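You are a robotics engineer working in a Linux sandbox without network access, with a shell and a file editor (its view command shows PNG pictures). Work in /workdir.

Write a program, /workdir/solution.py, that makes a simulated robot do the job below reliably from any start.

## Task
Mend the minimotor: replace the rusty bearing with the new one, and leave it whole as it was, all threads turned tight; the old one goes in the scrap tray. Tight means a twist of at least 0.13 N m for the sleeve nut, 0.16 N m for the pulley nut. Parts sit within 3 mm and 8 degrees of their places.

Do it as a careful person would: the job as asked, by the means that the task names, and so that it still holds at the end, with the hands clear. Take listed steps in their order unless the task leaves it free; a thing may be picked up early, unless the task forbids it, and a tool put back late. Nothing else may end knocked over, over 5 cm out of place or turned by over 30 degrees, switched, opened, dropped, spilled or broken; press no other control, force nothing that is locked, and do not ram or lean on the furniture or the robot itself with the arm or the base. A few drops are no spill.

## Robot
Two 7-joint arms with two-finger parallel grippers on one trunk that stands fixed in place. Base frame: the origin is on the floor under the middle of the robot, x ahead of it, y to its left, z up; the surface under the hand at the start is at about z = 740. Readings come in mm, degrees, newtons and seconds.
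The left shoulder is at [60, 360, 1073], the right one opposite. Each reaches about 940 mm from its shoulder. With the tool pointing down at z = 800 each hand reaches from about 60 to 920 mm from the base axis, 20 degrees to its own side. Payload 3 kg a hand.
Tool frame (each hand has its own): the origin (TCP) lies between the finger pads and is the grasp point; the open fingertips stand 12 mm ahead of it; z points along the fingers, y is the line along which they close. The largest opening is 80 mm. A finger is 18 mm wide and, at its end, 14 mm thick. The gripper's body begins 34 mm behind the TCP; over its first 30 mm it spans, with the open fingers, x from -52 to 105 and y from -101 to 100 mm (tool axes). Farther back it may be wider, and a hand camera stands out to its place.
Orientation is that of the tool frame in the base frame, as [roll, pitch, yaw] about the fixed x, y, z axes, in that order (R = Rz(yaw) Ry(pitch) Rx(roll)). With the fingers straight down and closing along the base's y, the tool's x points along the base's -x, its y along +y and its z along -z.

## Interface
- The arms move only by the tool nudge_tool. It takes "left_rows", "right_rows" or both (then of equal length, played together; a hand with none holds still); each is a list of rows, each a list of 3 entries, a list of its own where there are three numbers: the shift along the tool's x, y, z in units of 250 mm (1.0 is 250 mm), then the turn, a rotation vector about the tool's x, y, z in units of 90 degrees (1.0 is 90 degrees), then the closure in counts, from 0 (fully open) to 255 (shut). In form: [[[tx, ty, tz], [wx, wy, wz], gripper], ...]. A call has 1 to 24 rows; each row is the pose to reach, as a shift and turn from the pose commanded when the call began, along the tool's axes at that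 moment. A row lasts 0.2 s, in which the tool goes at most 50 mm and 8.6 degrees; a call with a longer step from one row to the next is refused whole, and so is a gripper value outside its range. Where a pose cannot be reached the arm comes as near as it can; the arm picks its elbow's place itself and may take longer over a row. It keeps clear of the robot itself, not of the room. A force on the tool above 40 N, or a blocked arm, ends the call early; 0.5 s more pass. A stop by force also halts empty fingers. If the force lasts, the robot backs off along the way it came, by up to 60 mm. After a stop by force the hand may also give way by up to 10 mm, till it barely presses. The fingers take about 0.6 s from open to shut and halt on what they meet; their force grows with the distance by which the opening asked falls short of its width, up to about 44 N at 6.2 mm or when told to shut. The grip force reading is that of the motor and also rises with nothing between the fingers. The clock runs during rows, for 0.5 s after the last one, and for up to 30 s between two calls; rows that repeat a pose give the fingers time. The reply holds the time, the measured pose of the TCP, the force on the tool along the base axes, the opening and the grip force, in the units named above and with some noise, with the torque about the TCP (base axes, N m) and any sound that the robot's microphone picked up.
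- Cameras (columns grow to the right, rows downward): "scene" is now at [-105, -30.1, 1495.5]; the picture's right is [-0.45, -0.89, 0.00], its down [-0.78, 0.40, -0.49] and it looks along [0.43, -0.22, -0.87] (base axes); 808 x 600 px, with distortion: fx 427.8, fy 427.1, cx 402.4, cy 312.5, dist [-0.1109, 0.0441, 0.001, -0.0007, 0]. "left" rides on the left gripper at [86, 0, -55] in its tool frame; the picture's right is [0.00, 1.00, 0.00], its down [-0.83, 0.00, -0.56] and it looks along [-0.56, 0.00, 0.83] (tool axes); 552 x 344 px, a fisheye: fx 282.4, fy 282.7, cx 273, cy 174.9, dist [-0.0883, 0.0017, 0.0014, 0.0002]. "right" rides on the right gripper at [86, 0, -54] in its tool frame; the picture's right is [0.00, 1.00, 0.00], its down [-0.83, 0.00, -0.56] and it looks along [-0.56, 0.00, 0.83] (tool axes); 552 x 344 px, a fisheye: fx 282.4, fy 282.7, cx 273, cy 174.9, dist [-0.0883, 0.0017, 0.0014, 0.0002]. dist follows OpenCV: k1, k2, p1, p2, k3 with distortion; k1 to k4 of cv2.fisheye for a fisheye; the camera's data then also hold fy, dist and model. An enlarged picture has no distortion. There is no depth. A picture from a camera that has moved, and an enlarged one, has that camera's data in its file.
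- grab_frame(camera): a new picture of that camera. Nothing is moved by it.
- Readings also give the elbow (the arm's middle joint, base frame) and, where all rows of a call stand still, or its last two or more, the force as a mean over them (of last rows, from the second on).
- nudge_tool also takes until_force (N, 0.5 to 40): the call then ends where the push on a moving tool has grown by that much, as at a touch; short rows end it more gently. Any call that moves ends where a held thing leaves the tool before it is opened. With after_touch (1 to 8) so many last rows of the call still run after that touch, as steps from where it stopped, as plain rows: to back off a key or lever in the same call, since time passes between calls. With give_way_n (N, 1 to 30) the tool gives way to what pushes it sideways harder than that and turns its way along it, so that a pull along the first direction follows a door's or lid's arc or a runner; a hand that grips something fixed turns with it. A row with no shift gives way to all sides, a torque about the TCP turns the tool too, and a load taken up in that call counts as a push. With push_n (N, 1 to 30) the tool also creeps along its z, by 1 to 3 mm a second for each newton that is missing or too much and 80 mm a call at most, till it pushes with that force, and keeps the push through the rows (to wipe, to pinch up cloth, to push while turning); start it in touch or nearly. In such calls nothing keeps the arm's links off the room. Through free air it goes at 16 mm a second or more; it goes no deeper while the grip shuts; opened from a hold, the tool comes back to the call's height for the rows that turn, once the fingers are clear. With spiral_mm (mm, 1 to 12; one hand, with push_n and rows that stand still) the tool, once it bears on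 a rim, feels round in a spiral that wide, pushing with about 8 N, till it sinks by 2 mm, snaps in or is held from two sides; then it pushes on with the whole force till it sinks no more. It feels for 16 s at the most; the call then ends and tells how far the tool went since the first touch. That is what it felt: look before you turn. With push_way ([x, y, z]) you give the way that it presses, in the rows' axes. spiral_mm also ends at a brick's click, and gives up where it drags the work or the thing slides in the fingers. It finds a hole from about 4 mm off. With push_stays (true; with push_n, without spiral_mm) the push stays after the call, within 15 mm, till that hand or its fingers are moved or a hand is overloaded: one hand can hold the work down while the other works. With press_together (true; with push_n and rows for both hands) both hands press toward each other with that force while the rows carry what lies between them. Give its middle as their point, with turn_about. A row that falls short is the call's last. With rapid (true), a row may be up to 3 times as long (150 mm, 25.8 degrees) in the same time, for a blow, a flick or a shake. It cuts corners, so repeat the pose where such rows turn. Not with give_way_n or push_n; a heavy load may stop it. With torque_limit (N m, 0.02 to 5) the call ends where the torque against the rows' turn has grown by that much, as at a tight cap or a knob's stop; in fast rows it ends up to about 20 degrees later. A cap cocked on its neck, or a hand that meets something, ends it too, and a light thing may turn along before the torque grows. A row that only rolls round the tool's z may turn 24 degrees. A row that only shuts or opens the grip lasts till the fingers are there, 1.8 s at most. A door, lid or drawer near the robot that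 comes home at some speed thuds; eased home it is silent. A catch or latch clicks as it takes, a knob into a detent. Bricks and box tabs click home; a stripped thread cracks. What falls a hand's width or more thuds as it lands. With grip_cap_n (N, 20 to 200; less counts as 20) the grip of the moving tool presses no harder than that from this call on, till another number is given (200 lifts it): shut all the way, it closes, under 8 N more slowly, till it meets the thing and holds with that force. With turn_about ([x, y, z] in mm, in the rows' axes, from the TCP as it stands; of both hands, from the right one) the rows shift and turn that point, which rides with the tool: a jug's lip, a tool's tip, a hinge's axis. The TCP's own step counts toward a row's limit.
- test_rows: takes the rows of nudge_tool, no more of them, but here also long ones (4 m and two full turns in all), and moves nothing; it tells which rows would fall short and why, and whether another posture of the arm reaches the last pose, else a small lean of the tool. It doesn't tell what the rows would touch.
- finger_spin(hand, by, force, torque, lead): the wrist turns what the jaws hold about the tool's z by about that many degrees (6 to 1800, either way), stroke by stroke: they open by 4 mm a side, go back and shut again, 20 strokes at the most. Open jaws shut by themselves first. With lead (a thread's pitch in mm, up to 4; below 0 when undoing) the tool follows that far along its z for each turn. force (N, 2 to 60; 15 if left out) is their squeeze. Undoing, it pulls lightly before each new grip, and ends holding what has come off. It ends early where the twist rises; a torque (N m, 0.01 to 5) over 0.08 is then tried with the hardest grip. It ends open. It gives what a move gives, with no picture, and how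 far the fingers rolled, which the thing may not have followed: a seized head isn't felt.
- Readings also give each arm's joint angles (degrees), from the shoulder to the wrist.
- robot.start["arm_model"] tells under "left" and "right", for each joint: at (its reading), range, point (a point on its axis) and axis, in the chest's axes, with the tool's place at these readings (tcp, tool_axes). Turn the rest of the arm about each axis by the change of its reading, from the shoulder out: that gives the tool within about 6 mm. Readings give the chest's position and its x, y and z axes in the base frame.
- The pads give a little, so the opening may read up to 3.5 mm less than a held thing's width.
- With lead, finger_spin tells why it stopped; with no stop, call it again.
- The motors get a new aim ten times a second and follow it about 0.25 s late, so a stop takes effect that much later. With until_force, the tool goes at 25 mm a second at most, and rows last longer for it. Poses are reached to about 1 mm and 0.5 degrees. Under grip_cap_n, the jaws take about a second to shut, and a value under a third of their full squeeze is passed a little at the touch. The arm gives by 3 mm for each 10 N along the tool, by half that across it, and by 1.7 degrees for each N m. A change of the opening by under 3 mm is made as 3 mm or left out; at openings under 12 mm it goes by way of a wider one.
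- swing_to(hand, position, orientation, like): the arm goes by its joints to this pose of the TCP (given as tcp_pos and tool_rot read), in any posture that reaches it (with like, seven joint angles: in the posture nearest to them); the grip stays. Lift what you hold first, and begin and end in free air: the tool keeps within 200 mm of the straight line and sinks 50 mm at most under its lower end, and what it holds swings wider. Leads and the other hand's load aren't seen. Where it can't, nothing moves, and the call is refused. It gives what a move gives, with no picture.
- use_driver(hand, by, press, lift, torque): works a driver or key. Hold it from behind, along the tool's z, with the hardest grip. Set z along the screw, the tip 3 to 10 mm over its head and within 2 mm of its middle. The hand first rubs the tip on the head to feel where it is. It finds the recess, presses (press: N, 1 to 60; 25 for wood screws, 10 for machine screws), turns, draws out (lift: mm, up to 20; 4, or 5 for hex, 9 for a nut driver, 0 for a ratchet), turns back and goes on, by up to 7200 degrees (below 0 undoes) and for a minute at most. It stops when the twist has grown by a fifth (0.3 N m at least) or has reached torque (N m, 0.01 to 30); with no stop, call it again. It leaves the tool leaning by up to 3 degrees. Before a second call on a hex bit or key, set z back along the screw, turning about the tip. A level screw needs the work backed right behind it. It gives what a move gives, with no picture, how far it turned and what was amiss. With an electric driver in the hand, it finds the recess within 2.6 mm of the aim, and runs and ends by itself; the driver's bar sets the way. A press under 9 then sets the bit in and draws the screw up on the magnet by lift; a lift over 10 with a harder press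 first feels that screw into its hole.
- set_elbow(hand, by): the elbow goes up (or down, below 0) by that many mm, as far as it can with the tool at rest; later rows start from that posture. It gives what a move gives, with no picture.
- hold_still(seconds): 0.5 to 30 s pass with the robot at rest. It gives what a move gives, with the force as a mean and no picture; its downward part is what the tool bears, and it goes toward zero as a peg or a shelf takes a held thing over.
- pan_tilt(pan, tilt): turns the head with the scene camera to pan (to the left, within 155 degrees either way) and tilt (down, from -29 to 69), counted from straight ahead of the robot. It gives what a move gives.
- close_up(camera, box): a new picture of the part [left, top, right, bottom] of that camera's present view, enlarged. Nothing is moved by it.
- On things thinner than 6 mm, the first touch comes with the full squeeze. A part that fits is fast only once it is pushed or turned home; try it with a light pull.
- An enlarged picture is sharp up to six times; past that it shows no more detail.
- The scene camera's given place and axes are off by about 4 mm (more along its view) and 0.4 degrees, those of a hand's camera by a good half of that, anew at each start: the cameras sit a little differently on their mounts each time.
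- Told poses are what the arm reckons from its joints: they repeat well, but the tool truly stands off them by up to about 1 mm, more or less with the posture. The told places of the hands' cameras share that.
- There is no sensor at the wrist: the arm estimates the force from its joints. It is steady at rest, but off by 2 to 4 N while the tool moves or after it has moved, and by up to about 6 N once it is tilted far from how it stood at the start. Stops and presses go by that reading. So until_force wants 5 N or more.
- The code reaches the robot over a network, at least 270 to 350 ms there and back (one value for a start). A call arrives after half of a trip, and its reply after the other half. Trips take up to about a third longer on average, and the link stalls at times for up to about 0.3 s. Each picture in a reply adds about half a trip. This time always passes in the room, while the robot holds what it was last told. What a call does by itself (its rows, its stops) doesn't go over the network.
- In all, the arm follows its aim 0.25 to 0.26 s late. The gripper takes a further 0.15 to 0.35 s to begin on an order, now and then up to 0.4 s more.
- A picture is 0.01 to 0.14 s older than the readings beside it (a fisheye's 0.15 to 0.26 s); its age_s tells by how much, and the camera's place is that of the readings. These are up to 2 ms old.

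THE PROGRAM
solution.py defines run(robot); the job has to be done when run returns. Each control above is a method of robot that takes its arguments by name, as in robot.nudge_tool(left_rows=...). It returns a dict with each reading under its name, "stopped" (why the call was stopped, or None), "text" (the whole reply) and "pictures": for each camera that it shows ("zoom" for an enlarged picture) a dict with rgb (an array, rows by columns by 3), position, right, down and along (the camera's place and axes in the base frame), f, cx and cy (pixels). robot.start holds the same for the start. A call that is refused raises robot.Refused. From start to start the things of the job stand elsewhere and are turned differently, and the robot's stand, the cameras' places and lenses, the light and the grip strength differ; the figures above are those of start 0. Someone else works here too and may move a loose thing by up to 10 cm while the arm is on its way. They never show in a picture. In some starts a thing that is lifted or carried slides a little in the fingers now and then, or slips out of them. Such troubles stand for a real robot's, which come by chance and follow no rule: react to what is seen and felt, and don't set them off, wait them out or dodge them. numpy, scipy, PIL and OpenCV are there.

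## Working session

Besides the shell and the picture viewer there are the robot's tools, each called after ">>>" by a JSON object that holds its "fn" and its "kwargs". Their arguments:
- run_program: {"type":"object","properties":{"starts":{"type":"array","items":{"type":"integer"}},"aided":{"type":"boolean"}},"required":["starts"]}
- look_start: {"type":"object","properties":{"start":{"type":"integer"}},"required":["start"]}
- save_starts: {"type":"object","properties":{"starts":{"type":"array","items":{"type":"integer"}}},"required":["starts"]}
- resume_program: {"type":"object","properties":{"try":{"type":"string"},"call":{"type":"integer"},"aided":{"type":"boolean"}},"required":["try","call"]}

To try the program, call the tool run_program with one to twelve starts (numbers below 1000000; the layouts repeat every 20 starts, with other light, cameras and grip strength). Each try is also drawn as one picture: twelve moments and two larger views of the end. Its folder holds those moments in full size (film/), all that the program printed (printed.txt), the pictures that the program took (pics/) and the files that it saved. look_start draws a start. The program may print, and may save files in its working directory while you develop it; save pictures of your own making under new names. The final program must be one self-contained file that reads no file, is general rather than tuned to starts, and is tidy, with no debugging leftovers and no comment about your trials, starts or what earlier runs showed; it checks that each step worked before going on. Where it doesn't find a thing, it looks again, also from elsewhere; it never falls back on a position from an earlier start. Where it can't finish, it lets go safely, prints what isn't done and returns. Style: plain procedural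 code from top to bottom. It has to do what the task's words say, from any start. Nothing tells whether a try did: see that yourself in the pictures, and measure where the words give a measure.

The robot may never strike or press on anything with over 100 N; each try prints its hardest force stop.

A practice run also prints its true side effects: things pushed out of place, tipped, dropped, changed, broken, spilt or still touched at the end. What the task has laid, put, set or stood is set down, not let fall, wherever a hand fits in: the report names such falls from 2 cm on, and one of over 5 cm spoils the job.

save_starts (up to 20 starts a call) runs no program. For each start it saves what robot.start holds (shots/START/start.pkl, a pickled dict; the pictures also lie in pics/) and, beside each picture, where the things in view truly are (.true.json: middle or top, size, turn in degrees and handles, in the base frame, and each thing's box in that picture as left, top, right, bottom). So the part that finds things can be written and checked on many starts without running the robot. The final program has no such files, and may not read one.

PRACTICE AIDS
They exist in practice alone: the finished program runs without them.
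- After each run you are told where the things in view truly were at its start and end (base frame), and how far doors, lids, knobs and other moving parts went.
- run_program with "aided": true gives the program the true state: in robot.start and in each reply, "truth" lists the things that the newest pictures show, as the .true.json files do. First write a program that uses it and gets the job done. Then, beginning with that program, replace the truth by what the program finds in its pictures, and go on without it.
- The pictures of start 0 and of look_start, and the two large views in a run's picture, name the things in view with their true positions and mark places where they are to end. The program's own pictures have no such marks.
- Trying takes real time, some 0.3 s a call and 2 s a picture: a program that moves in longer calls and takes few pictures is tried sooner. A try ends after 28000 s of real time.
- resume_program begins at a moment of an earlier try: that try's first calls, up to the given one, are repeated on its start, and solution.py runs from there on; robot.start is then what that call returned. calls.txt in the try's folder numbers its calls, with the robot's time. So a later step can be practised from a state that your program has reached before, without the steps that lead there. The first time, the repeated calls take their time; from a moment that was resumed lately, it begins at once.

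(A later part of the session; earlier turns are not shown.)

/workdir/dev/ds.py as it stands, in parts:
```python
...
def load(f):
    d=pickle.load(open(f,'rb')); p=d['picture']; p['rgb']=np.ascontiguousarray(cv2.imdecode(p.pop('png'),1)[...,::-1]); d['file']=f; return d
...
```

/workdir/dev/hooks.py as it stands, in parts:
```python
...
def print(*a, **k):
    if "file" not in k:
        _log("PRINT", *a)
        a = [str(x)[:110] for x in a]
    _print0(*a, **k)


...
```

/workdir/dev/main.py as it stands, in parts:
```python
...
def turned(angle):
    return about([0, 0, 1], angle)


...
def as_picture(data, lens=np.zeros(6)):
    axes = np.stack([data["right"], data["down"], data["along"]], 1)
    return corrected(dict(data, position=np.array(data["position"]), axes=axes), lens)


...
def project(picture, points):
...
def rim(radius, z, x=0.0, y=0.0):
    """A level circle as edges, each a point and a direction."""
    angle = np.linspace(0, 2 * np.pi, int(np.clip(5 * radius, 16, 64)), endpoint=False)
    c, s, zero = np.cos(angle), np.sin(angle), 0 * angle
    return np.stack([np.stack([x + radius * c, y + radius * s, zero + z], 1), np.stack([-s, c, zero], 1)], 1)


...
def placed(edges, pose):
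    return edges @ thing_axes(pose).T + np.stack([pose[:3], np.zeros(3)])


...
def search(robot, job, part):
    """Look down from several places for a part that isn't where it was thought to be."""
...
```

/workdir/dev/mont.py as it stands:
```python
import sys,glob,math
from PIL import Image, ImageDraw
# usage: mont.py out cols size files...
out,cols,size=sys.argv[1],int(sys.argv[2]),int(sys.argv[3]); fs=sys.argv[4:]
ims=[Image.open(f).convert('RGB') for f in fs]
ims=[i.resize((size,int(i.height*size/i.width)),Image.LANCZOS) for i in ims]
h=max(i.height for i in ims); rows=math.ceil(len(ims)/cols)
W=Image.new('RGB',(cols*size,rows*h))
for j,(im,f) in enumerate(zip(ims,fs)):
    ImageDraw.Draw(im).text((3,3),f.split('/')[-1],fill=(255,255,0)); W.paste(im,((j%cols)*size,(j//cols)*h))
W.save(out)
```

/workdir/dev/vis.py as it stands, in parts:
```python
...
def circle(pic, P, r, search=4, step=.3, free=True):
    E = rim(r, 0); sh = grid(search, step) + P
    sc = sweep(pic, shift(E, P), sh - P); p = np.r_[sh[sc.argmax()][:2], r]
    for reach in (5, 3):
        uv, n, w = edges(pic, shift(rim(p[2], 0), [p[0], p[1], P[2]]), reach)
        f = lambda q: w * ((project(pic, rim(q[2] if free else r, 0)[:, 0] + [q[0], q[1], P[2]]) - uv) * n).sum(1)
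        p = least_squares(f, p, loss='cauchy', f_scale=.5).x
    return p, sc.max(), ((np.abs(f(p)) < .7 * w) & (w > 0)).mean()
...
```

```bash
cd /workdir; grep -h "STOP" runs/028_start{19,21,24}/log.txt | grep -v torque_limit | grep -v until_force | cut -c1-330; python3 dev/lg.py 028_start19 125 160 1 | cut -c1-200 | tail -50
```

```text
  71  164.6         . l 3r {'push_n': 8, 'spiral_mm': 3, 'push_way': [-0.0, -0.01, 1.0]} [357.3, 234.5, 771.0] [179.7, -0.1, -149.7] F [0.9, -0.2, 0.8] M [-0.11, 0.04, -0.01] w 26.4 g 43.5 j7 59.4 J [20, 13, 0, 167, -8, 1, 59] E [202, 307, 1362] STOP stopped in row 3 (left hand): the force on the tool passed its limit at 40 N (t
  87  189.6       . l 15r  [435.8, 268.4, 972.8] [-179.9, 0.0, 179.9] F [0.3, -0.3, -0.5] M [0.13, 0.02, 0.14] w 0.0 g 33.6 j7 12.2 J [10, -20, 4, 155, 2, 44, 12] E [32, 360, 1398] STOP stopped in row 14 (left hand): the held thing left the tool; the commanded pose is now the measured one ['heard: thud']
 135  258.6       . l 16r  [486.9, 147.3, 962.1] [180.0, 0.4, 90.0] F [0.5, -0.3, -0.8] M [-0.03, -0.04, 0.02] w 0.0 g 34.1 j7 -64.7 J [13, -3, 13, 140, 2, 43, -65] E [117, 327, 1393] STOP stopped in row 9 (left hand): the held thing left the tool; the commanded pose is now the measured one ['heard: thud']
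 445  974.8     . l 10r  [408.0, 285.3, 879.6] [-179.5, 0.2, -148.5] F [-1.9, -0.9, -0.1] M [0.12, -0.03, -0.1] w 0.0 g 30.2 j7 40.1 J [2, -10, 11, 164, 5, 25, 40] E [85, 343, 1398] STOP stopped in row 5 (left hand): the held thing left the tool; the commanded pose is now the measured one 
125 243.4 . l 13r [456.6 -4.6 986.7] [-179.9 0.2 90.0] F [0.4 0.0 -0.6] M [-0.04] w 33.6 g 0.0
126 244.9 . l 3r [455.7 -4.2 939.6] [180.0 -0.2 90.1] F [0.2 0.3 -0.5] M [-0.03] w 33.6 g 0.1
127 244.9 m034 sight met 0.59 pose [455.43 -3.94 887.06 0.07 -0. 0.] off [0.01 0.12 0.1 -0. -0. -0.]
128 246.9 . l 3r [455.4 -3.3 924.4] [180.0 -0.2 90.1] F [0.2 -1.7 -0.7] M [-0.03] w 33.6 g 0.0
129 249.0 . l 6r {uf: 8} [456.0 -3.7 904.7] [179.9 0.3 90.1] F [0.8 -0.1 0.1] M [-0.01] w 33.6 g 0.1
130 250.4 . l 1r [455.3 -3.5 904.5] [-180.0 0.2 90.1] F [-1.7 -0.1 -0.2] M [0.0] w 22.9 g 44.0
131 252.2 . l 5r {uf: 30} [455.2 -3.4 910.2] [-180.0 0.2 90.1] F [1.0 -0.4 -1.2] M [-0.12] w 22.9 g 44.4
132 254.7 . l 8r {uf: 15} [455.5 -3.9 943.9] [-180.0 0.2 90.1] F [0.4 -0.4 -1.4] M [-0.15] w 22.9 g 43.8
132 254.7 > park collar
133 254.7 > put collar [515.08 276.01 756.96 0.07 0. 0.] 765.96 -89.90
134 256.3 . l 2r [455.6 -3.7 961.6] [-180.0 0.2 90.1] F [0.1 0.7 -1.2] M [0.04] w 22.9 g 43.7
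135 258.6 . l 16r [486.9 147.3 962.1] [180.0 0.4 90.0] F [0.5 -0.3 -0.8] M [0.02] w 0.0 g 34.1 STOP r9 the held thing left the tool
135 258.6 ! put Dropped the collar slipped out
135 258.6 ! park Dropped the collar slipped out
135 258.6 PRINT the collar slipped out; trying again
136 260.0 . l 1r [486.8 147.4 962.0] [180.0 0.3 90.1] F [0.8 -0.4 -0.4] M [0.05] w 33.9 g 0.1
137 261.4 . l 3r [486.7 147.4 987.3] [179.9 0.3 90.1] F [-0.3 -0.5 -0.4] M [-0.02] w 33.9 g 0.1
137 261.4 > take collar
138 263.5 . l 6r [455.8 -4.0 987.2] [180.0 0.2 90.1] F [0.2 0.6 0.0] M [-0.04] w 33.9 g 0.2
139 264.9 . l 3r [455.1 -4.2 939.2] [180.0 0.2 90.1] F [1.1 0.6 -0.6] M [0.09] w 33.9 g 0.1
140 264.9 m035 sight met 0.10 pose [449.97 -7.63 886.96 0.07 -0. 0.] off [-5.46 -3.68 0. 0. 0. 0.]
140 264.9 > search collar
141 264.9 m036 sight met 0.12 pose [452.33 -2.31 876.95 0.07 -0. 0.] off [-3.1 1.63 -10.01 0. 0. 0.]
142 267.6 . l 3r [455.3 -4.1 987.8] [180.0 0.3 90.1] F [-0.3 0.5 -0.8] M [-0.04] w 33.9 g 0.1
143 271.3 . l 14r [476.1 -3.7 986.8] [179.9 -34.2 -180.0] F [0.9 2.3 -2.1] M [0.29] w 33.9 g 0.0
145 271.3 m037 sight met 0.47 pose [336.3 -191.19 757. 0.07 0. -0.] off [1.37 0.76 -0. -0. 0. -0.]
147 277.6 . l 14r [335.5 -190.7 985.9] [179.7 -0.1 90.1] F [1.1 0.1 -0.5] M [-0.05] w 33.9 g 0.1
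148 279.8 . l 7r [336.2 -191.1 809.9] [179.8 -0.1 90.2] F [-0.1 -0.3 0.7] M [-0.05] w 33.9 g 0.0
149 279.8 m038 sight met 0.00 pose [338.7 -185.99 757. 0.07 0. -0.] off [2.4 5.2 0. 0. 0. 0.]
149 279.8 > search collar
150 279.8 m039 sight met 0.01 pose [338.44 -189.96 779.5 0.07 0. -0.] off [2.14 1.23 22.5 -0. -0. 0.]
151 283.3 . l 7r [336.2 -191.3 987.3] [-179.7 0.0 90.2] F [0.1 0.4 -1.2] M [0.01] w 33.9 g 0.1
152 284.9 . l 14r [341.4 -191.2 987.0] [180.0 -7.4 109.2] F [-0.4 0.2 0.2] M [-0.05] w 33.9 g 0.1
152 284.9 text: stops so far: 1 the hardest at 40 N
153 286.0 . l 11r [341.3 -191.1 987.1] [180.0 -7.4 109.2] F [-0.5 0.2 0.2] M [-0.05] w 33.9 g 0.2
153 286.0 text: stops so far: 1 the hardest at 40 N
154 287.0 . l 11r [341.3 -191.1 987.1] [180.0 -7.4 109.2] F [-0.5 0.2 0.2] M [-0.05] w 33.9 g 0.0
154 287.0 text: stops so far: 1 the hardest at 40 N
154 287.0 ! search Trouble the left hand doesn't reach [356. -191. 987.]
154 287.0 ! go_over Trouble the left hand doesn't reach [356. -191. 987.]
154 287.0 ! take Trouble the left hand doesn't reach [356. -191. 987.]
154 287.0 ! handle Trouble the left hand doesn't reach [356. -191. 987.]
154 287.0 PRINT Stopped: the left hand doesn't reach [356. -191. 987.]. Not done: take off the collar take off the left sleeve nut take off the right sleeve nut take off the end shield look at the rus
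154 287.0 > withdraw
155 291.4 . l 17r [430.4 325.9 1115.9] [-180.0 0.0 179.9] F [-0.1 -1.8 -0.1] M [-0.05] w 33.9 g 0.0
156 292.6 . r 2r [429.3 -334.1 1117.0] [180.0 0.2 -179.9] F [0.0 -1.8 0.3] M [-0.14] w 80.0 g 0.1
156 292.6 END
```

```bash
cd /workdir; python3 dev/lg.py 028_start21 440 470 1 | cut -c1-200 | head -50; ls runs/028_start21/m*.jpg | tail -12 | tr '\n' ' '
```

```text
440 966.2 . l 3r [408.6 285.0 791.4] [180.0 -0.2 -148.5] F [-0.4 -0.9 1.6] M [0.02] w 37.4 g 0.2
441 968.4 . l 7r {uf: 8} [408.7 284.7 771.2] [179.8 0.3 -148.5] F [-1.2 0.4 2.3] M [0.0] w 37.4 g 0.0
442 969.8 . l 1r [408.6 284.8 771.0] [179.8 0.2 -148.4] F [-1.2 0.4 2.3] M [0.0] w 26.5 g 38.6
443 971.6 . l 5r {uf: 30} [408.4 284.6 777.3] [179.8 0.3 -148.4] F [-1.0 1.3 -1.7] M [0.03] w 26.5 g 38.5
444 973.0 . l 3r {uf: 15} [408.0 284.8 785.0] [179.8 0.2 -148.5] F [-1.1 1.0 -0.8] M [-0.06] w 26.5 g 39.1
444 973.0 > fit pulley nut
445 974.8 . l 10r [408.0 285.3 879.6] [-179.5 0.2 -148.5] F [-1.9 -0.9 -0.1] M [-0.1] w 0.0 g 30.2 STOP r5 the held thing left the tool
445 974.8 ! fit Dropped the pulley nut slipped out
445 974.8 PRINT the pulley nut slipped out; trying again
446 976.2 . l 1r [408.0 285.3 879.7] [-179.6 0.2 -148.5] F [-2.0 -0.5 0.6] M [-0.11] w 37.1 g 0.1
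447 978.8 . l 9r [406.9 285.9 986.6] [-179.6 0.2 -148.5] F [-0.7 1.2 -0.2] M [-0.07] w 37.1 g 0.1
447 978.8 > take pulley nut
449 981.4 . l 7r [409.1 284.6 806.7] [179.8 0.1 -148.4] F [-2.0 -1.1 0.8] M [0.06] w 37.1 g 0.1
450 981.4 m083 sight met 0.04 pose [404.75 282.24 756.96 0.73 -0. 0.] off [-3.6 -2.35 -0. 0. 0. -0.]
450 981.4 > search pulley nut
451 981.4 m084 sight met 0.06 pose [409.87 286.71 747.46 0.73 -0. 0.] off [1.51 2.12 -9.5 0. -0. 0.]
452 984.7 . l 7r [408.9 284.7 987.2] [179.8 0.1 -148.4] F [-0.8 0.1 -0.5] M [-0.06] w 37.1 g 0.1
453 986.9 . l 7r [429.1 284.6 986.7] [-179.8 -34.0 179.7] F [-1.3 -0.7 0.7] M [-0.01] w 37.1 g 0.0
455 986.9 m085 sight met 0.38 pose [400.82 246.78 756.97 0.73 -0. -0.] off [0.47 0.19 -0.03 -0. -0. -0.]
457 991.4 . l 8r [400.7 246.9 986.4] [179.8 0.0 136.6] F [-2.4 -1.5 0.6] M [-0.11] w 37.1 g 0.0
458 993.6 . l 7r [400.0 247.0 806.3] [-179.8 0.2 136.6] F [-0.9 0.8 0.9] M [0.04] w 37.1 g 0.0
459 993.6 m086 sight met 0.24 pose [398.5 249.7 756.96 0.73 -0. -0.] off [-2.32 2.91 -0.01 0. -0. -0.]
459 993.6 > search pulley nut
460 993.6 m087 sight met 0.66 pose [400.43 247.06 753.8 0.73 0. 0.] off [-0.39 0.28 -3.18 0. 0. 0.]
462 996.4 . l 2r [400.2 246.7 803.1] [-179.8 0.2 136.6] F [0.2 -0.5 0.7] M [0.09] w 37.1 g 0.1
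463 996.4 m088 sight met 0.69 pose [400.63 246.89 753.59 0.73 0. 0.] off [0.2 -0.17 -0.2 0. 0. 0.]
464 998.4 . l 3r [401.2 246.9 788.2] [179.8 -0.2 136.7] F [-0.8 -0.7 0.6] M [0.09] w 37.1 g 0.0
465 1000.9 . l 7r {uf: 8} [400.2 246.5 769.5] [179.9 -0.2 136.7] F [-1.8 -0.5 2.1] M [0.02] w 37.1 g 0.1 STOP r7 touch
465 1000.9 ! take Dropped the fingers met something at the pulley nut
465 1000.9 PRINT the fingers met something at the pulley nut; trying again
466 1004.9 . l 16r [400.1 246.6 987.5] [179.8 -0.2 136.7] F [-3.0 -1.9 1.9] M [-0.1] w 37.1 g 0.0
466 1004.9 > take pulley nut
468 1007.5 . l 7r [401.3 246.6 802.7] [-179.8 0.1 136.7] F [-1.0 0.4 1.4] M [-0.02] w 37.1 g 0.1
469 1007.5 m089 sight met 0.71 pose [400.57 247. 753.7 0.73 0. 0.] off [-0.06 0.12 -0.1 0. 0. 0.]
470 1009.5 . l 3r [400.2 246.6 787.8] [-179.8 0.1 136.7] F [-2.7 -0.3 1.6] M [0.0] w 37.1 g 0.0
runs/028_start21/m081.jpg runs/028_start21/m082.jpg runs/028_start21/m083.jpg runs/028_start21/m084.jpg runs/028_start21/m085.jpg runs/028_start21/m086.jpg runs/028_start21/m087.jpg runs/028_start21/m088.jpg runs/028_start21/m089.jpg runs/028_start21/m090.jpg runs/028_start21/m091.jpg runs/028_start21/m092.jpg 
```

```bash
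cd /workdir; python3 dev/mont.py view/a.png 3 420 $(ls runs/028_start21/m*.jpg | tail -8 | head -3)
```

```text
(no output)
```

View /workdir/view/a.png

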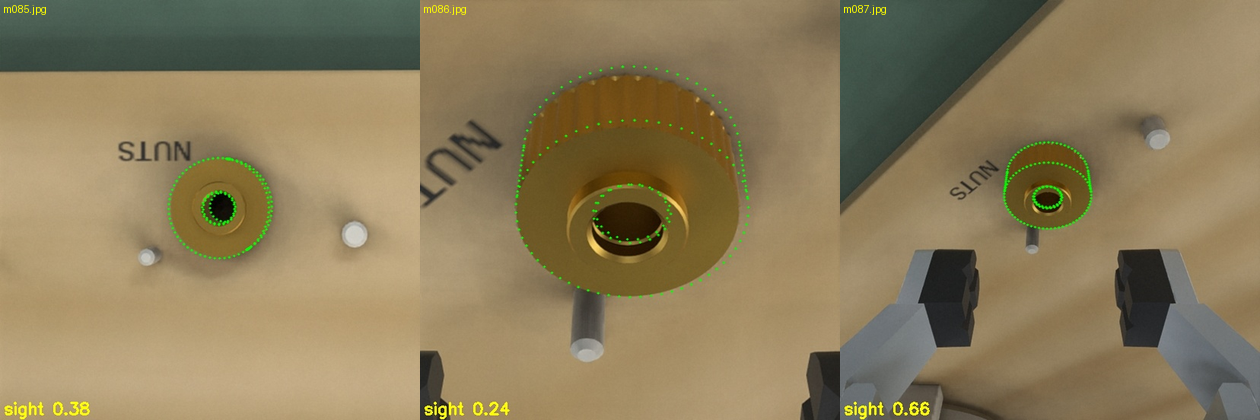

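```bash
cd /workdir
grep -h "passed its limit" runs/028_start{21,24}/log.txt | sed -E 's/ J \[.*E \[[^]]*\]//' | cut -c1-300
grep -h "match.*measure_grip" runs/02[458]_start*/log.txt | python3 -c "
import sys,re,numpy as np
R=[]
for l in sys.stdin:
    m=re.search(r'met ([\d.]+) pose \[(.*?)\] off \[(.*?)\]',l); R.append([float(m[1])]+[float(x) for x in m[3].split()])
R=np.array(R); np.set_printoptions(precision=2,suppress=True); print(len(R)); print(np.percentile(np.abs(R),[1,10,50,90,99],axis=0))
print(R[(np.abs(R[:,1:4]).max(1)>2)|(np.abs(R[:,5:]).max(1)>3)])
"
python3 - <<'E'
import pickle,sys,numpy as np,cv2
sys.path.insert(0,'/workdir/dev')
import main as M
from scipy.spatial.transform import Rotation
D=pickle.load(open('/workdir/runs/027_start0/hand.pkl','rb'))
ims=[]
for tcp,rpy,p in D:
    print(tcp,rpy,p['rgb'].shape,p['f'],np.round(p['position']))
    pic=M.as_picture(p); R=Rotation.from_euler('xyz',rpy,degrees=True).as_matrix()
    im=np.ascontiguousarray(p['rgb'][...,::-1]).copy()
    boxes=[(-20, 20, -101, 101, -60, -34), (-32, 32, -101, 101, -100, -60), (-52, -30, -25, 25, -84, -44),(66, 105, -20, 20, -75, -34), (-55, 55, -55, 55, -260, -100)]
    for b in boxes:
        c=np.array([[x,y,z] for x in b[:2] for y in b[2:4] for z in b[4:]],float)
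        px=M.project(pic,c@R.T+tcp)
        for i in range(8):
            for j in range(i):
                if bin(i^j).count('1')==1: cv2.line(im,tuple(int(v) for v in px[i]),tuple(int(v) for v in px[j]),(0,255,0),1)
    ims.append(im)
cv2.imwrite('/workdir/view/a.png',np.hstack([cv2.resize(i,None,fx=600/i.shape[0],fy=600/i.shape[0]) for i in ims]))
E
```

```text
 471 1011.8     . l 7r {'until_force': 8} [401.0, 247.5, 769.7] [-180.0, -0.1, 136.5] F [-3.4, 0.2, 1.9] M [0.18, -0.35, -0.06] w 37.1 g 0.0 j7 -21.5 STOP stopped in row 7 (left hand): the force on the tool passed its limit at 40 N (the readings are from after the stop); the commanded pose is now th
 489 1044.0     . l 6r {'until_force': 8} [401.1, 246.3, 769.5] [180.0, 0.1, 136.5] F [-2.6, -1.6, 0.2] M [0.26, -0.27, 0.05] w 37.1 g 0.1 j7 -18.7 STOP stopped in row 6 (left hand): the force on the tool passed its limit at 40 N (the readings are from after the stop); the commanded pose is now the 
  70  164.4         . l 10r {'until_force': 6} [358.0, 435.1, 771.5] [-180.0, -0.1, -150.1] F [0.6, 1.1, 0.5] M [0.01, 0.26, 0.05] w 26.9 g 37.0 j7 6.8 STOP stopped in row 10 (left hand): the force on the tool passed its limit at 40 N (the readings are from after the stop); the commanded pose is now
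505
[[0.4  0.   0.   0.   0.   0.   0.  ]
 [0.47 0.05 0.06 0.05 0.   0.01 0.01]
 [0.66 0.29 0.34 0.25 0.   0.12 0.13]
 [0.78 0.86 0.87 0.61 0.04 0.68 0.5 ]
 [0.82 1.26 1.52 2.64 0.24 2.22 1.17]]
[[ 0.64  0.29 -0.86 -3.    0.    0.31  1.06]
 [ 0.64  1.17 -0.19 -2.78 -0.   -0.02  0.23]
 [ 0.56  0.14 -0.6  -5.52 -0.   -1.75  1.16]
 [ 0.67  0.26  0.11 -2.69  0.   -0.28 -0.14]
 [ 0.74  0.33  0.3   0.39  0.    3.34  0.93]
 [ 0.64 -0.34  0.28 -3.53 -2.    0.08 -0.06]
 [ 0.76 -0.1  -0.69  0.19 -0.   -3.12  0.18]
 [ 0.64  0.13 -0.23 -3.16 -0.   -0.09  0.09]
 [ 0.75  0.92 -2.25 -0.46 -0.   -0.35  0.34]]
[480.2, 119.6, 1120.4] [-148.2, 0.0, 101.4] (603, 808, 3) 1407.7 [ -75.    8. 1531.]
[480.0, 119.9, 1119.5] [148.2, 0.2, -78.6] (603, 808, 3) 1407.7 [ -75.    8. 1531.]
[479.7, 119.9, 1119.9] [179.9, -31.8, -168.6] (603, 808, 3) 1407.7 [ -75.    8. 1531.]
```

View /workdir/view/a.png

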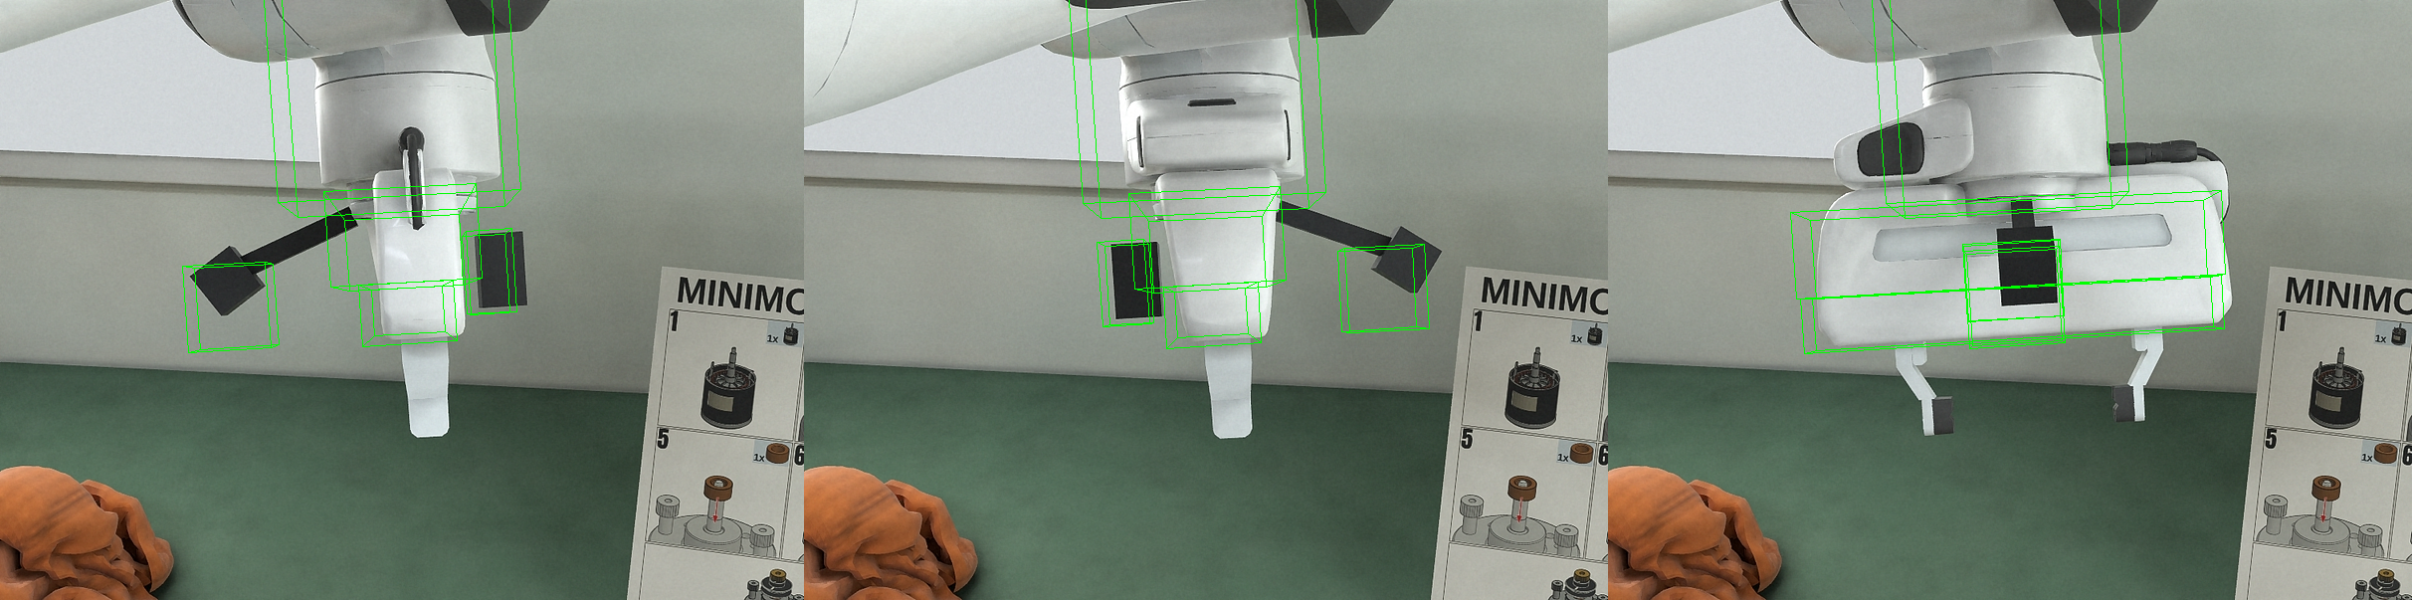

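```bash
cd /workdir; cat dev/x_drop.py; cat dev/dropview.py; ls runs/026_start0 | head -40 | tr '\n' ' '; cat dev/ds.py
```

```text
# ---- drop experiment
import random as _rnd
_A = dict(left=None, k=0)
_play1 = play


def play(robot, hand, rows, **o):
    if _A["left"] is not None and hand["holds"] and not o:
        if _A["left"] < len(rows):
            i = _A["left"]
            rows = rows[:i] + [(s, t, hand["holds"]["opening"] + 8) for s, t, _ in rows[i:i + 4]]
            _A["left"] = None
        else:
            _A["left"] -= len(rows)
    return _play1(robot, hand, rows, **o)


def _record(robot, job, part, at):
    hand = job[part["hand"]]
    robot.hold_still(seconds=3)
    move(robot, hand, at_height(pose_of(hand), max(TRAVEL, hand["tcp"][2])), 15)
    set_jaws(robot, hand, 80)
    pics, truth = [], {}
    for x, y, yaw in ((20, 200, 0), (-60, 60, 0), (20, -170, 0), (100, 30, 0)):
        place = spot(job["board"], x, y)
        try:
            travel(robot, hand, np.r_[place[:2], TRAVEL + 20, yaw, 34])
        except Trouble:
            continue
        r = robot.grab_frame(camera=hand["name"])
        p = as_picture(r["pictures"][hand["name"]], hand["lens"])
        pics.append((p, r["truth"]))
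    _A["k"] += 1
    _pickle.dump(dict(part=part["name"], pics=pics, board=job["board"], tray=job["tray"], at=at,
                      parts={n: p["at"] for n, p in job["parts"].items()}), open(f"drop{_A['k']:02d}.pkl", "wb"))
    key = part["name"].replace("left ", "").replace("right ", "")
    seen = {tuple(x["centre"]) for _, t in pics for x in t if "centre" in x and (x["name"].endswith(key))}
    _log("DROP", _A["k"], part["name"], "from", at[:3] - job["board"][:3], "->", [np.round(np.array(c) - job["board"][:3]).tolist() for c in seen])
    return [np.array(c) for c in seen], hand


def _dropper(robot, job, part):
    hand = job[part["hand"]]
    y = part.get("park", (0, -200))
    _A["left"] = _rnd.randrange(1, 16)
    try:
        travel(robot, hand, pose_for(hand, raised(spot(job["board"], *y), 20), pose_of(hand)[3]))
        _A["left"] = None
        set_jaws(robot, hand, part["opening"])
    except Dropped:
        pass
    _A["left"], hand["holds"] = None, None
    at = held_pose(hand)
    old = part["at"]
    seen, hand = _record(robot, job, part, at)
    if any(np.linalg.norm(c[:2] - old[:2]) < 3 for c in seen) and on_motor(job, part):
        set_jaws(robot, hand, part["opening"])
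        raise Dropped("fell back")
    part["at"] = None


def _plan0(robot, job):
    _rnd.seed(int(abs(robot.start["left_tcp_pos"][0]) * 1000 + robot.start["pictures"]["scene"]["f"] * 1000))
    parts = job["parts"]
    outer = [part for part in parts.values() if "park" in part]
    steps = [("find the motor", lambda: get_ready(robot, job))]
    steps += [(f"take off the {p['name']}", lambda p=p: handle(robot, job, p, _dropper)) for p in outer]
    steps += [("look at the rusty bearing", lambda: look_inside(robot, job, "right")),
              ("scrap the rusty bearing", lambda: handle(robot, job, parts["rusty bearing"], _dropper))]
    return steps
import sys,glob,pickle,re,numpy as np,cv2
sys.path.insert(0,'/workdir/dev'); import main as M
tiles=[]
for d in sorted(glob.glob(f'runs/{sys.argv[1]}_start*')):
    for l in open(d+'/log.txt'):
        m=re.search(r'DROP (\d+) (.*) from \[(.*?)\] -> (.*)',l)
        if not m: continue
        D=pickle.load(open(f'{d}/drop{int(m[1]):02d}.pkl','rb'))
        cs=eval(m[4]); frm=np.array(m[3].split(),float)
        if 'sleeve' in m[2] and len(cs)>1:
            if 'left' in m[2]: cs=[c for c in cs if not(abs(c[0])<3 and abs(c[1]+45)<3)]; 
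            else: cs=sorted(cs,key=lambda c:-np.linalg.norm(np.subtract(c,prev)))[:1]
        if not cs: print(d,m[2],'unseen'); continue
        c=cs[0]
        if 'left sl' in m[2]: prev=c
        P=np.array(c)+D['board'][:3]
        best=None
        for p,t in D['pics']:
            uv=M.project(p,P); dist=np.linalg.norm(P-p['position'])
            vis=any('centre' in x and np.linalg.norm(np.array(x['centre'])-P)<2 for x in t)
            if vis and 30<uv[0]<520 and 30<uv[1]<300 and (best is None or dist<best[0]): best=dist,p,uv
        if best is None: print(d,m[2],c,'no view'); continue
        dist,p,uv=best; r=int((70 if 'shield' in m[2] else 42)*282/dist)
        im=cv2.getRectSubPix(p['rgb'][...,::-1].copy(),(2*r,2*r),tuple(map(float,uv)))
        im=cv2.resize(im,(140,140),interpolation=cv2.INTER_CUBIC)
        cv2.putText(im,f"{d.split('start')[1]}/{m[1]} {c[0]:.0f},{c[1]:.0f},{c[2]:.0f}",(1,10),0,0.36,(0,0,0),2);cv2.putText(im,f"{d.split('start')[1]}/{m[1]} {c[0]:.0f},{c[1]:.0f},{c[2]:.0f}",(1,10),0,0.36,(0,255,255),1)
        if np.hypot(c[0],abs(c[1])-45*('sleeve' in m[2]))>3: tiles.append((m[2].replace('left ','').replace('right ',''),im))
tiles.sort(key=lambda t:t[0]); ims=[t[1] for t in tiles]; n=10
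ims+=[np.zeros_like(ims[0])]*(-len(ims)%n)
cv2.imwrite('view/a.png',np.vstack([np.hstack(ims[i:i+n]) for i in range(0,len(ims),n)]))
calls.txt drop01.pkl drop02.pkl drop03.pkl drop04.pkl drop05.pkl drop06.pkl drop07.pkl drop08.pkl drop09.pkl film film.png log.txt m001.jpg m001.pkl m002.jpg m002.pkl m003.jpg m003.pkl m004.jpg m004.pkl m005.jpg m005.pkl m006.jpg m006.pkl m007.jpg m007.pkl m008.jpg m008.pkl m009.jpg m009.pkl m010.jpg m010.pkl m011.jpg m011.pkl m012.jpg m012.pkl m013.jpg m013.pkl m014.jpg import sys,re,glob,pickle; sys.path.insert(0,'/workdir/dev')
import numpy as np, cv2
import main as M
np.set_printoptions(precision=2, suppress=True, linewidth=200)
def load(f):
    d=pickle.load(open(f,'rb')); p=d['picture']; p['rgb']=np.ascontiguousarray(cv2.imdecode(p.pop('png'),1)[...,::-1]); d['file']=f; return d
def index(pattern):
    out=[]
    for run in sorted(glob.glob(f'/workdir/runs/{pattern}')):
        part=None; step=None
        for l in open(run+'/log.txt'):
            m=re.search(r'===== (\d+)',l)
            if m: step=int(m[1])
            m=re.search(r'> (sight|measure_grip) (left|right) ([a-z ]+)',l)
            if m: part=m[3].strip()
            m=re.search(r'> sight_pin \w+ \(([\d.]+),',l)
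            if m: part='pin'+m[1]
            m=re.search(r'match (m\d+) (\w+) met ([\d.]+)',l)
            if m: out.append(dict(file=f'{run}/{m[1]}.pkl',who=m[2],part=part if m[2] not in('calibrate','sight_motor') else None,met=float(m[3]),step=step))
    return out
def overlay(p,edges,pose,out=None):
    im=np.ascontiguousarray(p['rgb'][...,::-1]).copy()
    for u,v in M.project(p,M.placed(edges,pose)[:,0]):
        cv2.circle(im,(int(u*16),int(v*16)),16,(0,255,0),-1,cv2.LINE_AA,4)
    if out: cv2.imwrite(out,im)
    return im
```

```bash
cd /workdir; python3 - <<'E'
import pickle,sys,numpy as np,cv2
sys.path.insert(0,'/workdir/dev')
import main as M
D=pickle.load(open('runs/026_start0/drop07.pkl','rb'))
b=D['board']; print(b,len(D['pics']))
def box(im,p,c,ax,lo,hi,S,o,col):
    P=np.array([[x,y,z] for x in (lo[0],hi[0]) for y in (lo[1],hi[1]) for z in (lo[2],hi[2])],float)@ax.T+c
    px=(M.project(p,P)-o+0.5)*S-0.5
    for i in range(8):
        for j in range(i):
            if bin(i^j).count('1')==1: cv2.line(im,tuple(int(v) for v in px[i]),tuple(int(v) for v in px[j]),col,1)
ims=[]
for p,t in D['pics']:
    c=M.project(p,b[:3]+[0,0,50]); o=np.round(c-110).astype(int).clip(0,[332,124]); S=3.2
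    im=cv2.resize(p['rgb'][o[1]:o[1]+220,o[0]:o[0]+220,::-1],None,fx=S,fy=S,interpolation=cv2.INTER_CUBIC)
    im=(255*(im/255.)**0.6).astype(np.uint8)
    R=M.turned(b[3])
    for r,z in ((55,0),(55,104)):
        for u,v in (M.project(p,M.placed(M.rim(r,z),b)[:,0])-o+0.5)*S-0.5: cv2.circle(im,(int(u),int(v)),1,(0,255,0),-1)
    for a in (45,135,225,315): box(im,p,b[:3],R@M.turned(a),(56,-12,0),(74,12,24),S,o,(0,0,255))
    box(im,p,b[:3],R,(50,-26,30),(82,26,100),S,o,(255,0,0))
    ims.append(im)
cv2.imwrite('view/a.png',np.vstack([np.hstack(ims[:2]),np.hstack(ims[2:4])]))
print([ (x['name'],x.get('centre'),x.get('size')) for x in D['pics'][1][1] if 'motor' in x['name'] or 'board' in x['name']])
E
```

```text
[ 4.53461070e+02 -4.70178813e+00  7.56942550e+02 -4.30573228e-02
  1.45789283e-03 -1.11375365e-03] 4
[('minimotor body', [466.0, -5.0, 846.0], [112.0, 136.0, 179.0]), ('bearing kit board', [445.0, -5.0, 763.0], [660.0, 270.0, 47.0]), ('minimotor leaflet', [742.0, -201.0, 873.0], [420.0, 193.0, 265.0])]
```

View /workdir/view/a.png

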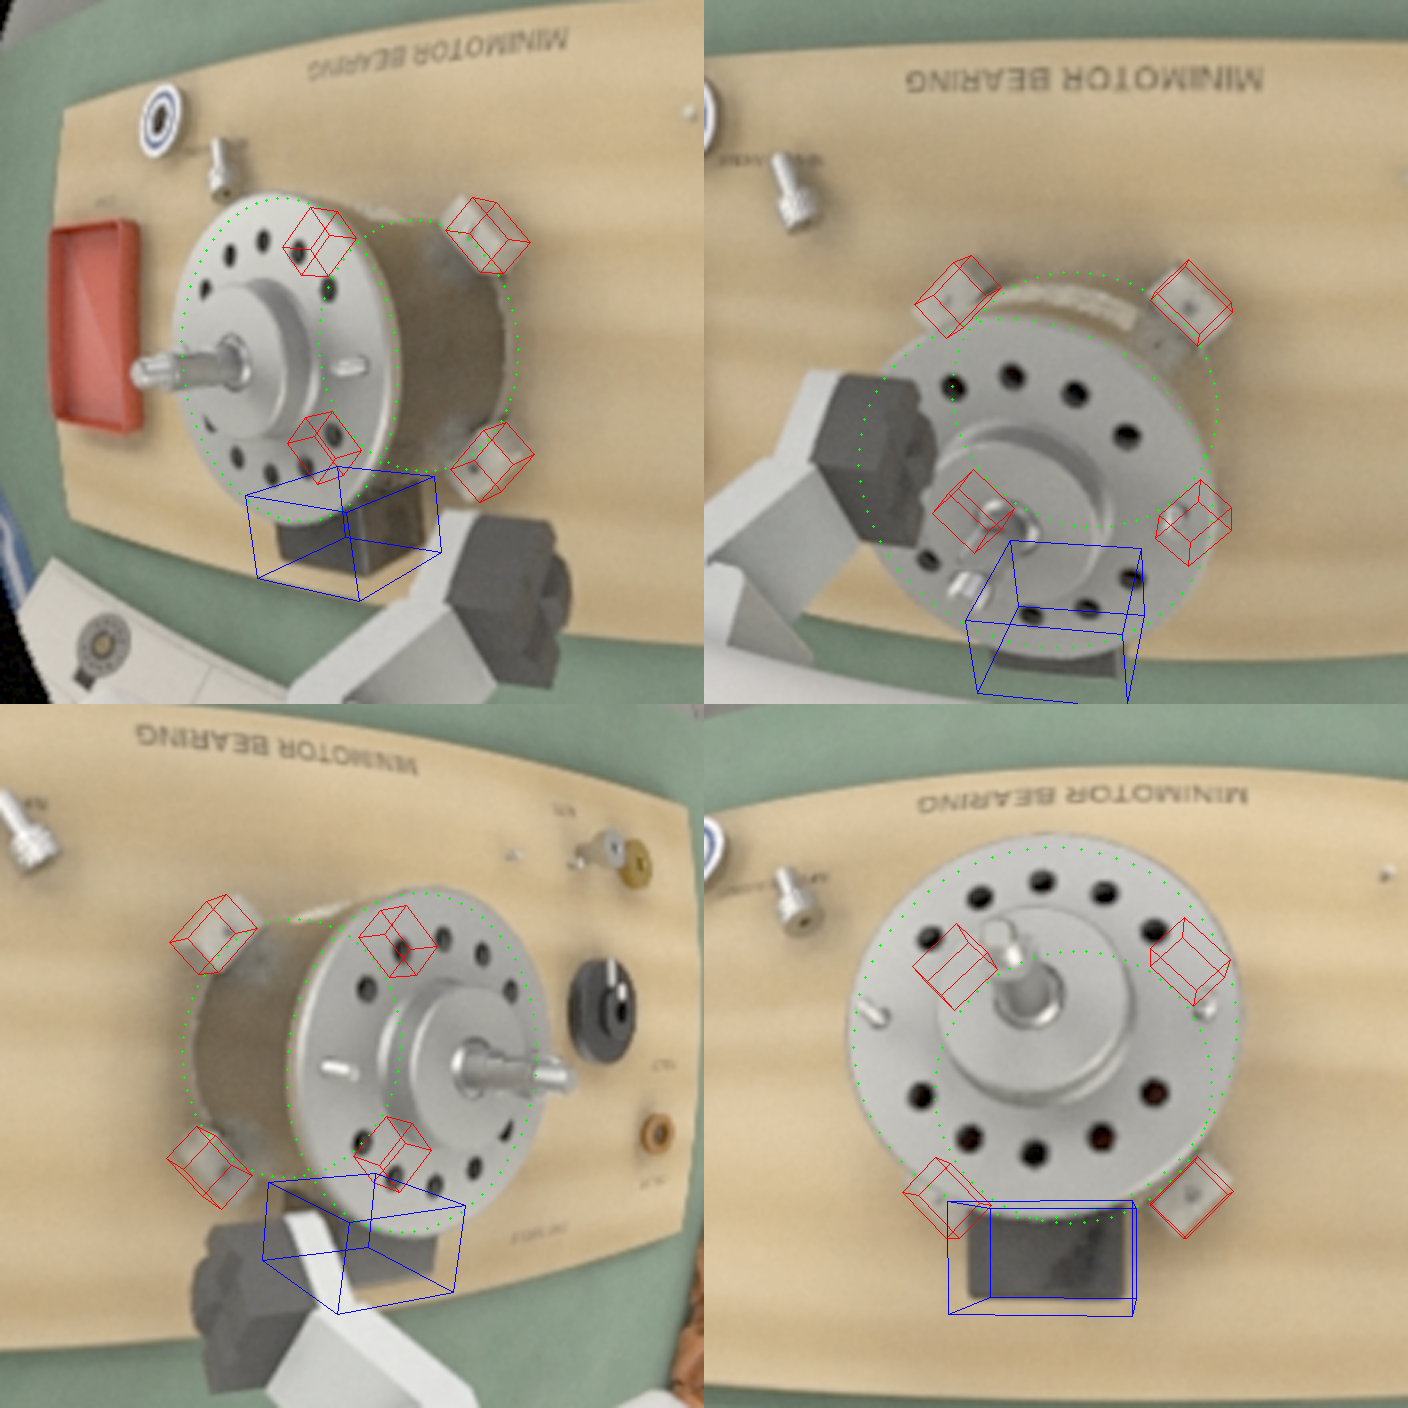

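```bash
cd /workdir
cp dev/main.py dev/main_v2.py
python3 - <<'E'
import sys; sys.path.insert(0,'/workdir/dev')
import ds,numpy as np
for k in (1,2,85,86,87):
    d=ds.load(f'/workdir/runs/028_start21/m{k:03d}.pkl'); p=d['picture']; print(p['rgb'].shape,p['f'],p['cx'],p['cy'],p['axes'][:,2], (d['pose'][:3]-p['position'])/np.linalg.norm(d['pose'][:3]-p['position']), [k for k in p])
E
python3 --version; free -g | head -2
```

```text
(552, 552, 3) 395.7 273.2 362.7 [ 0.52  0.21 -0.83] [ 0.21  0.08 -0.97] ['position', 'right', 'down', 'along', 'f', 'cx', 'cy', 'age_s', 'axes', 'rgb']
(552, 552, 3) 448.4 270.4 324.3 [ 0.41 -0.38 -0.83] [ 0.21 -0.2  -0.96] ['position', 'right', 'down', 'along', 'f', 'cx', 'cy', 'age_s', 'axes', 'rgb']
(552, 552, 3) 1480.9 460.4 241.1 [ 0.01 -0.   -1.  ] [ 0.03 -0.12 -0.99] ['position', 'right', 'down', 'along', 'f', 'cx', 'cy', 'age_s', 'axes', 'rgb']
(552, 552, 3) 1341.3 265.6 127.2 [ 0.41 -0.39 -0.82] [ 0.44 -0.41 -0.8 ] ['position', 'right', 'down', 'along', 'f', 'cx', 'cy', 'age_s', 'axes', 'rgb']
(552, 552, 3) 520.3 270.2 198.2 [ 0.41 -0.39 -0.82] [ 0.44 -0.42 -0.8 ] ['position', 'right', 'down', 'along', 'f', 'cx', 'cy', 'age_s', 'axes', 'rgb']
Python 3.13.15
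               total        used        free      shared  buff/cache   available
Mem:               3           0           3           0           0           3
```

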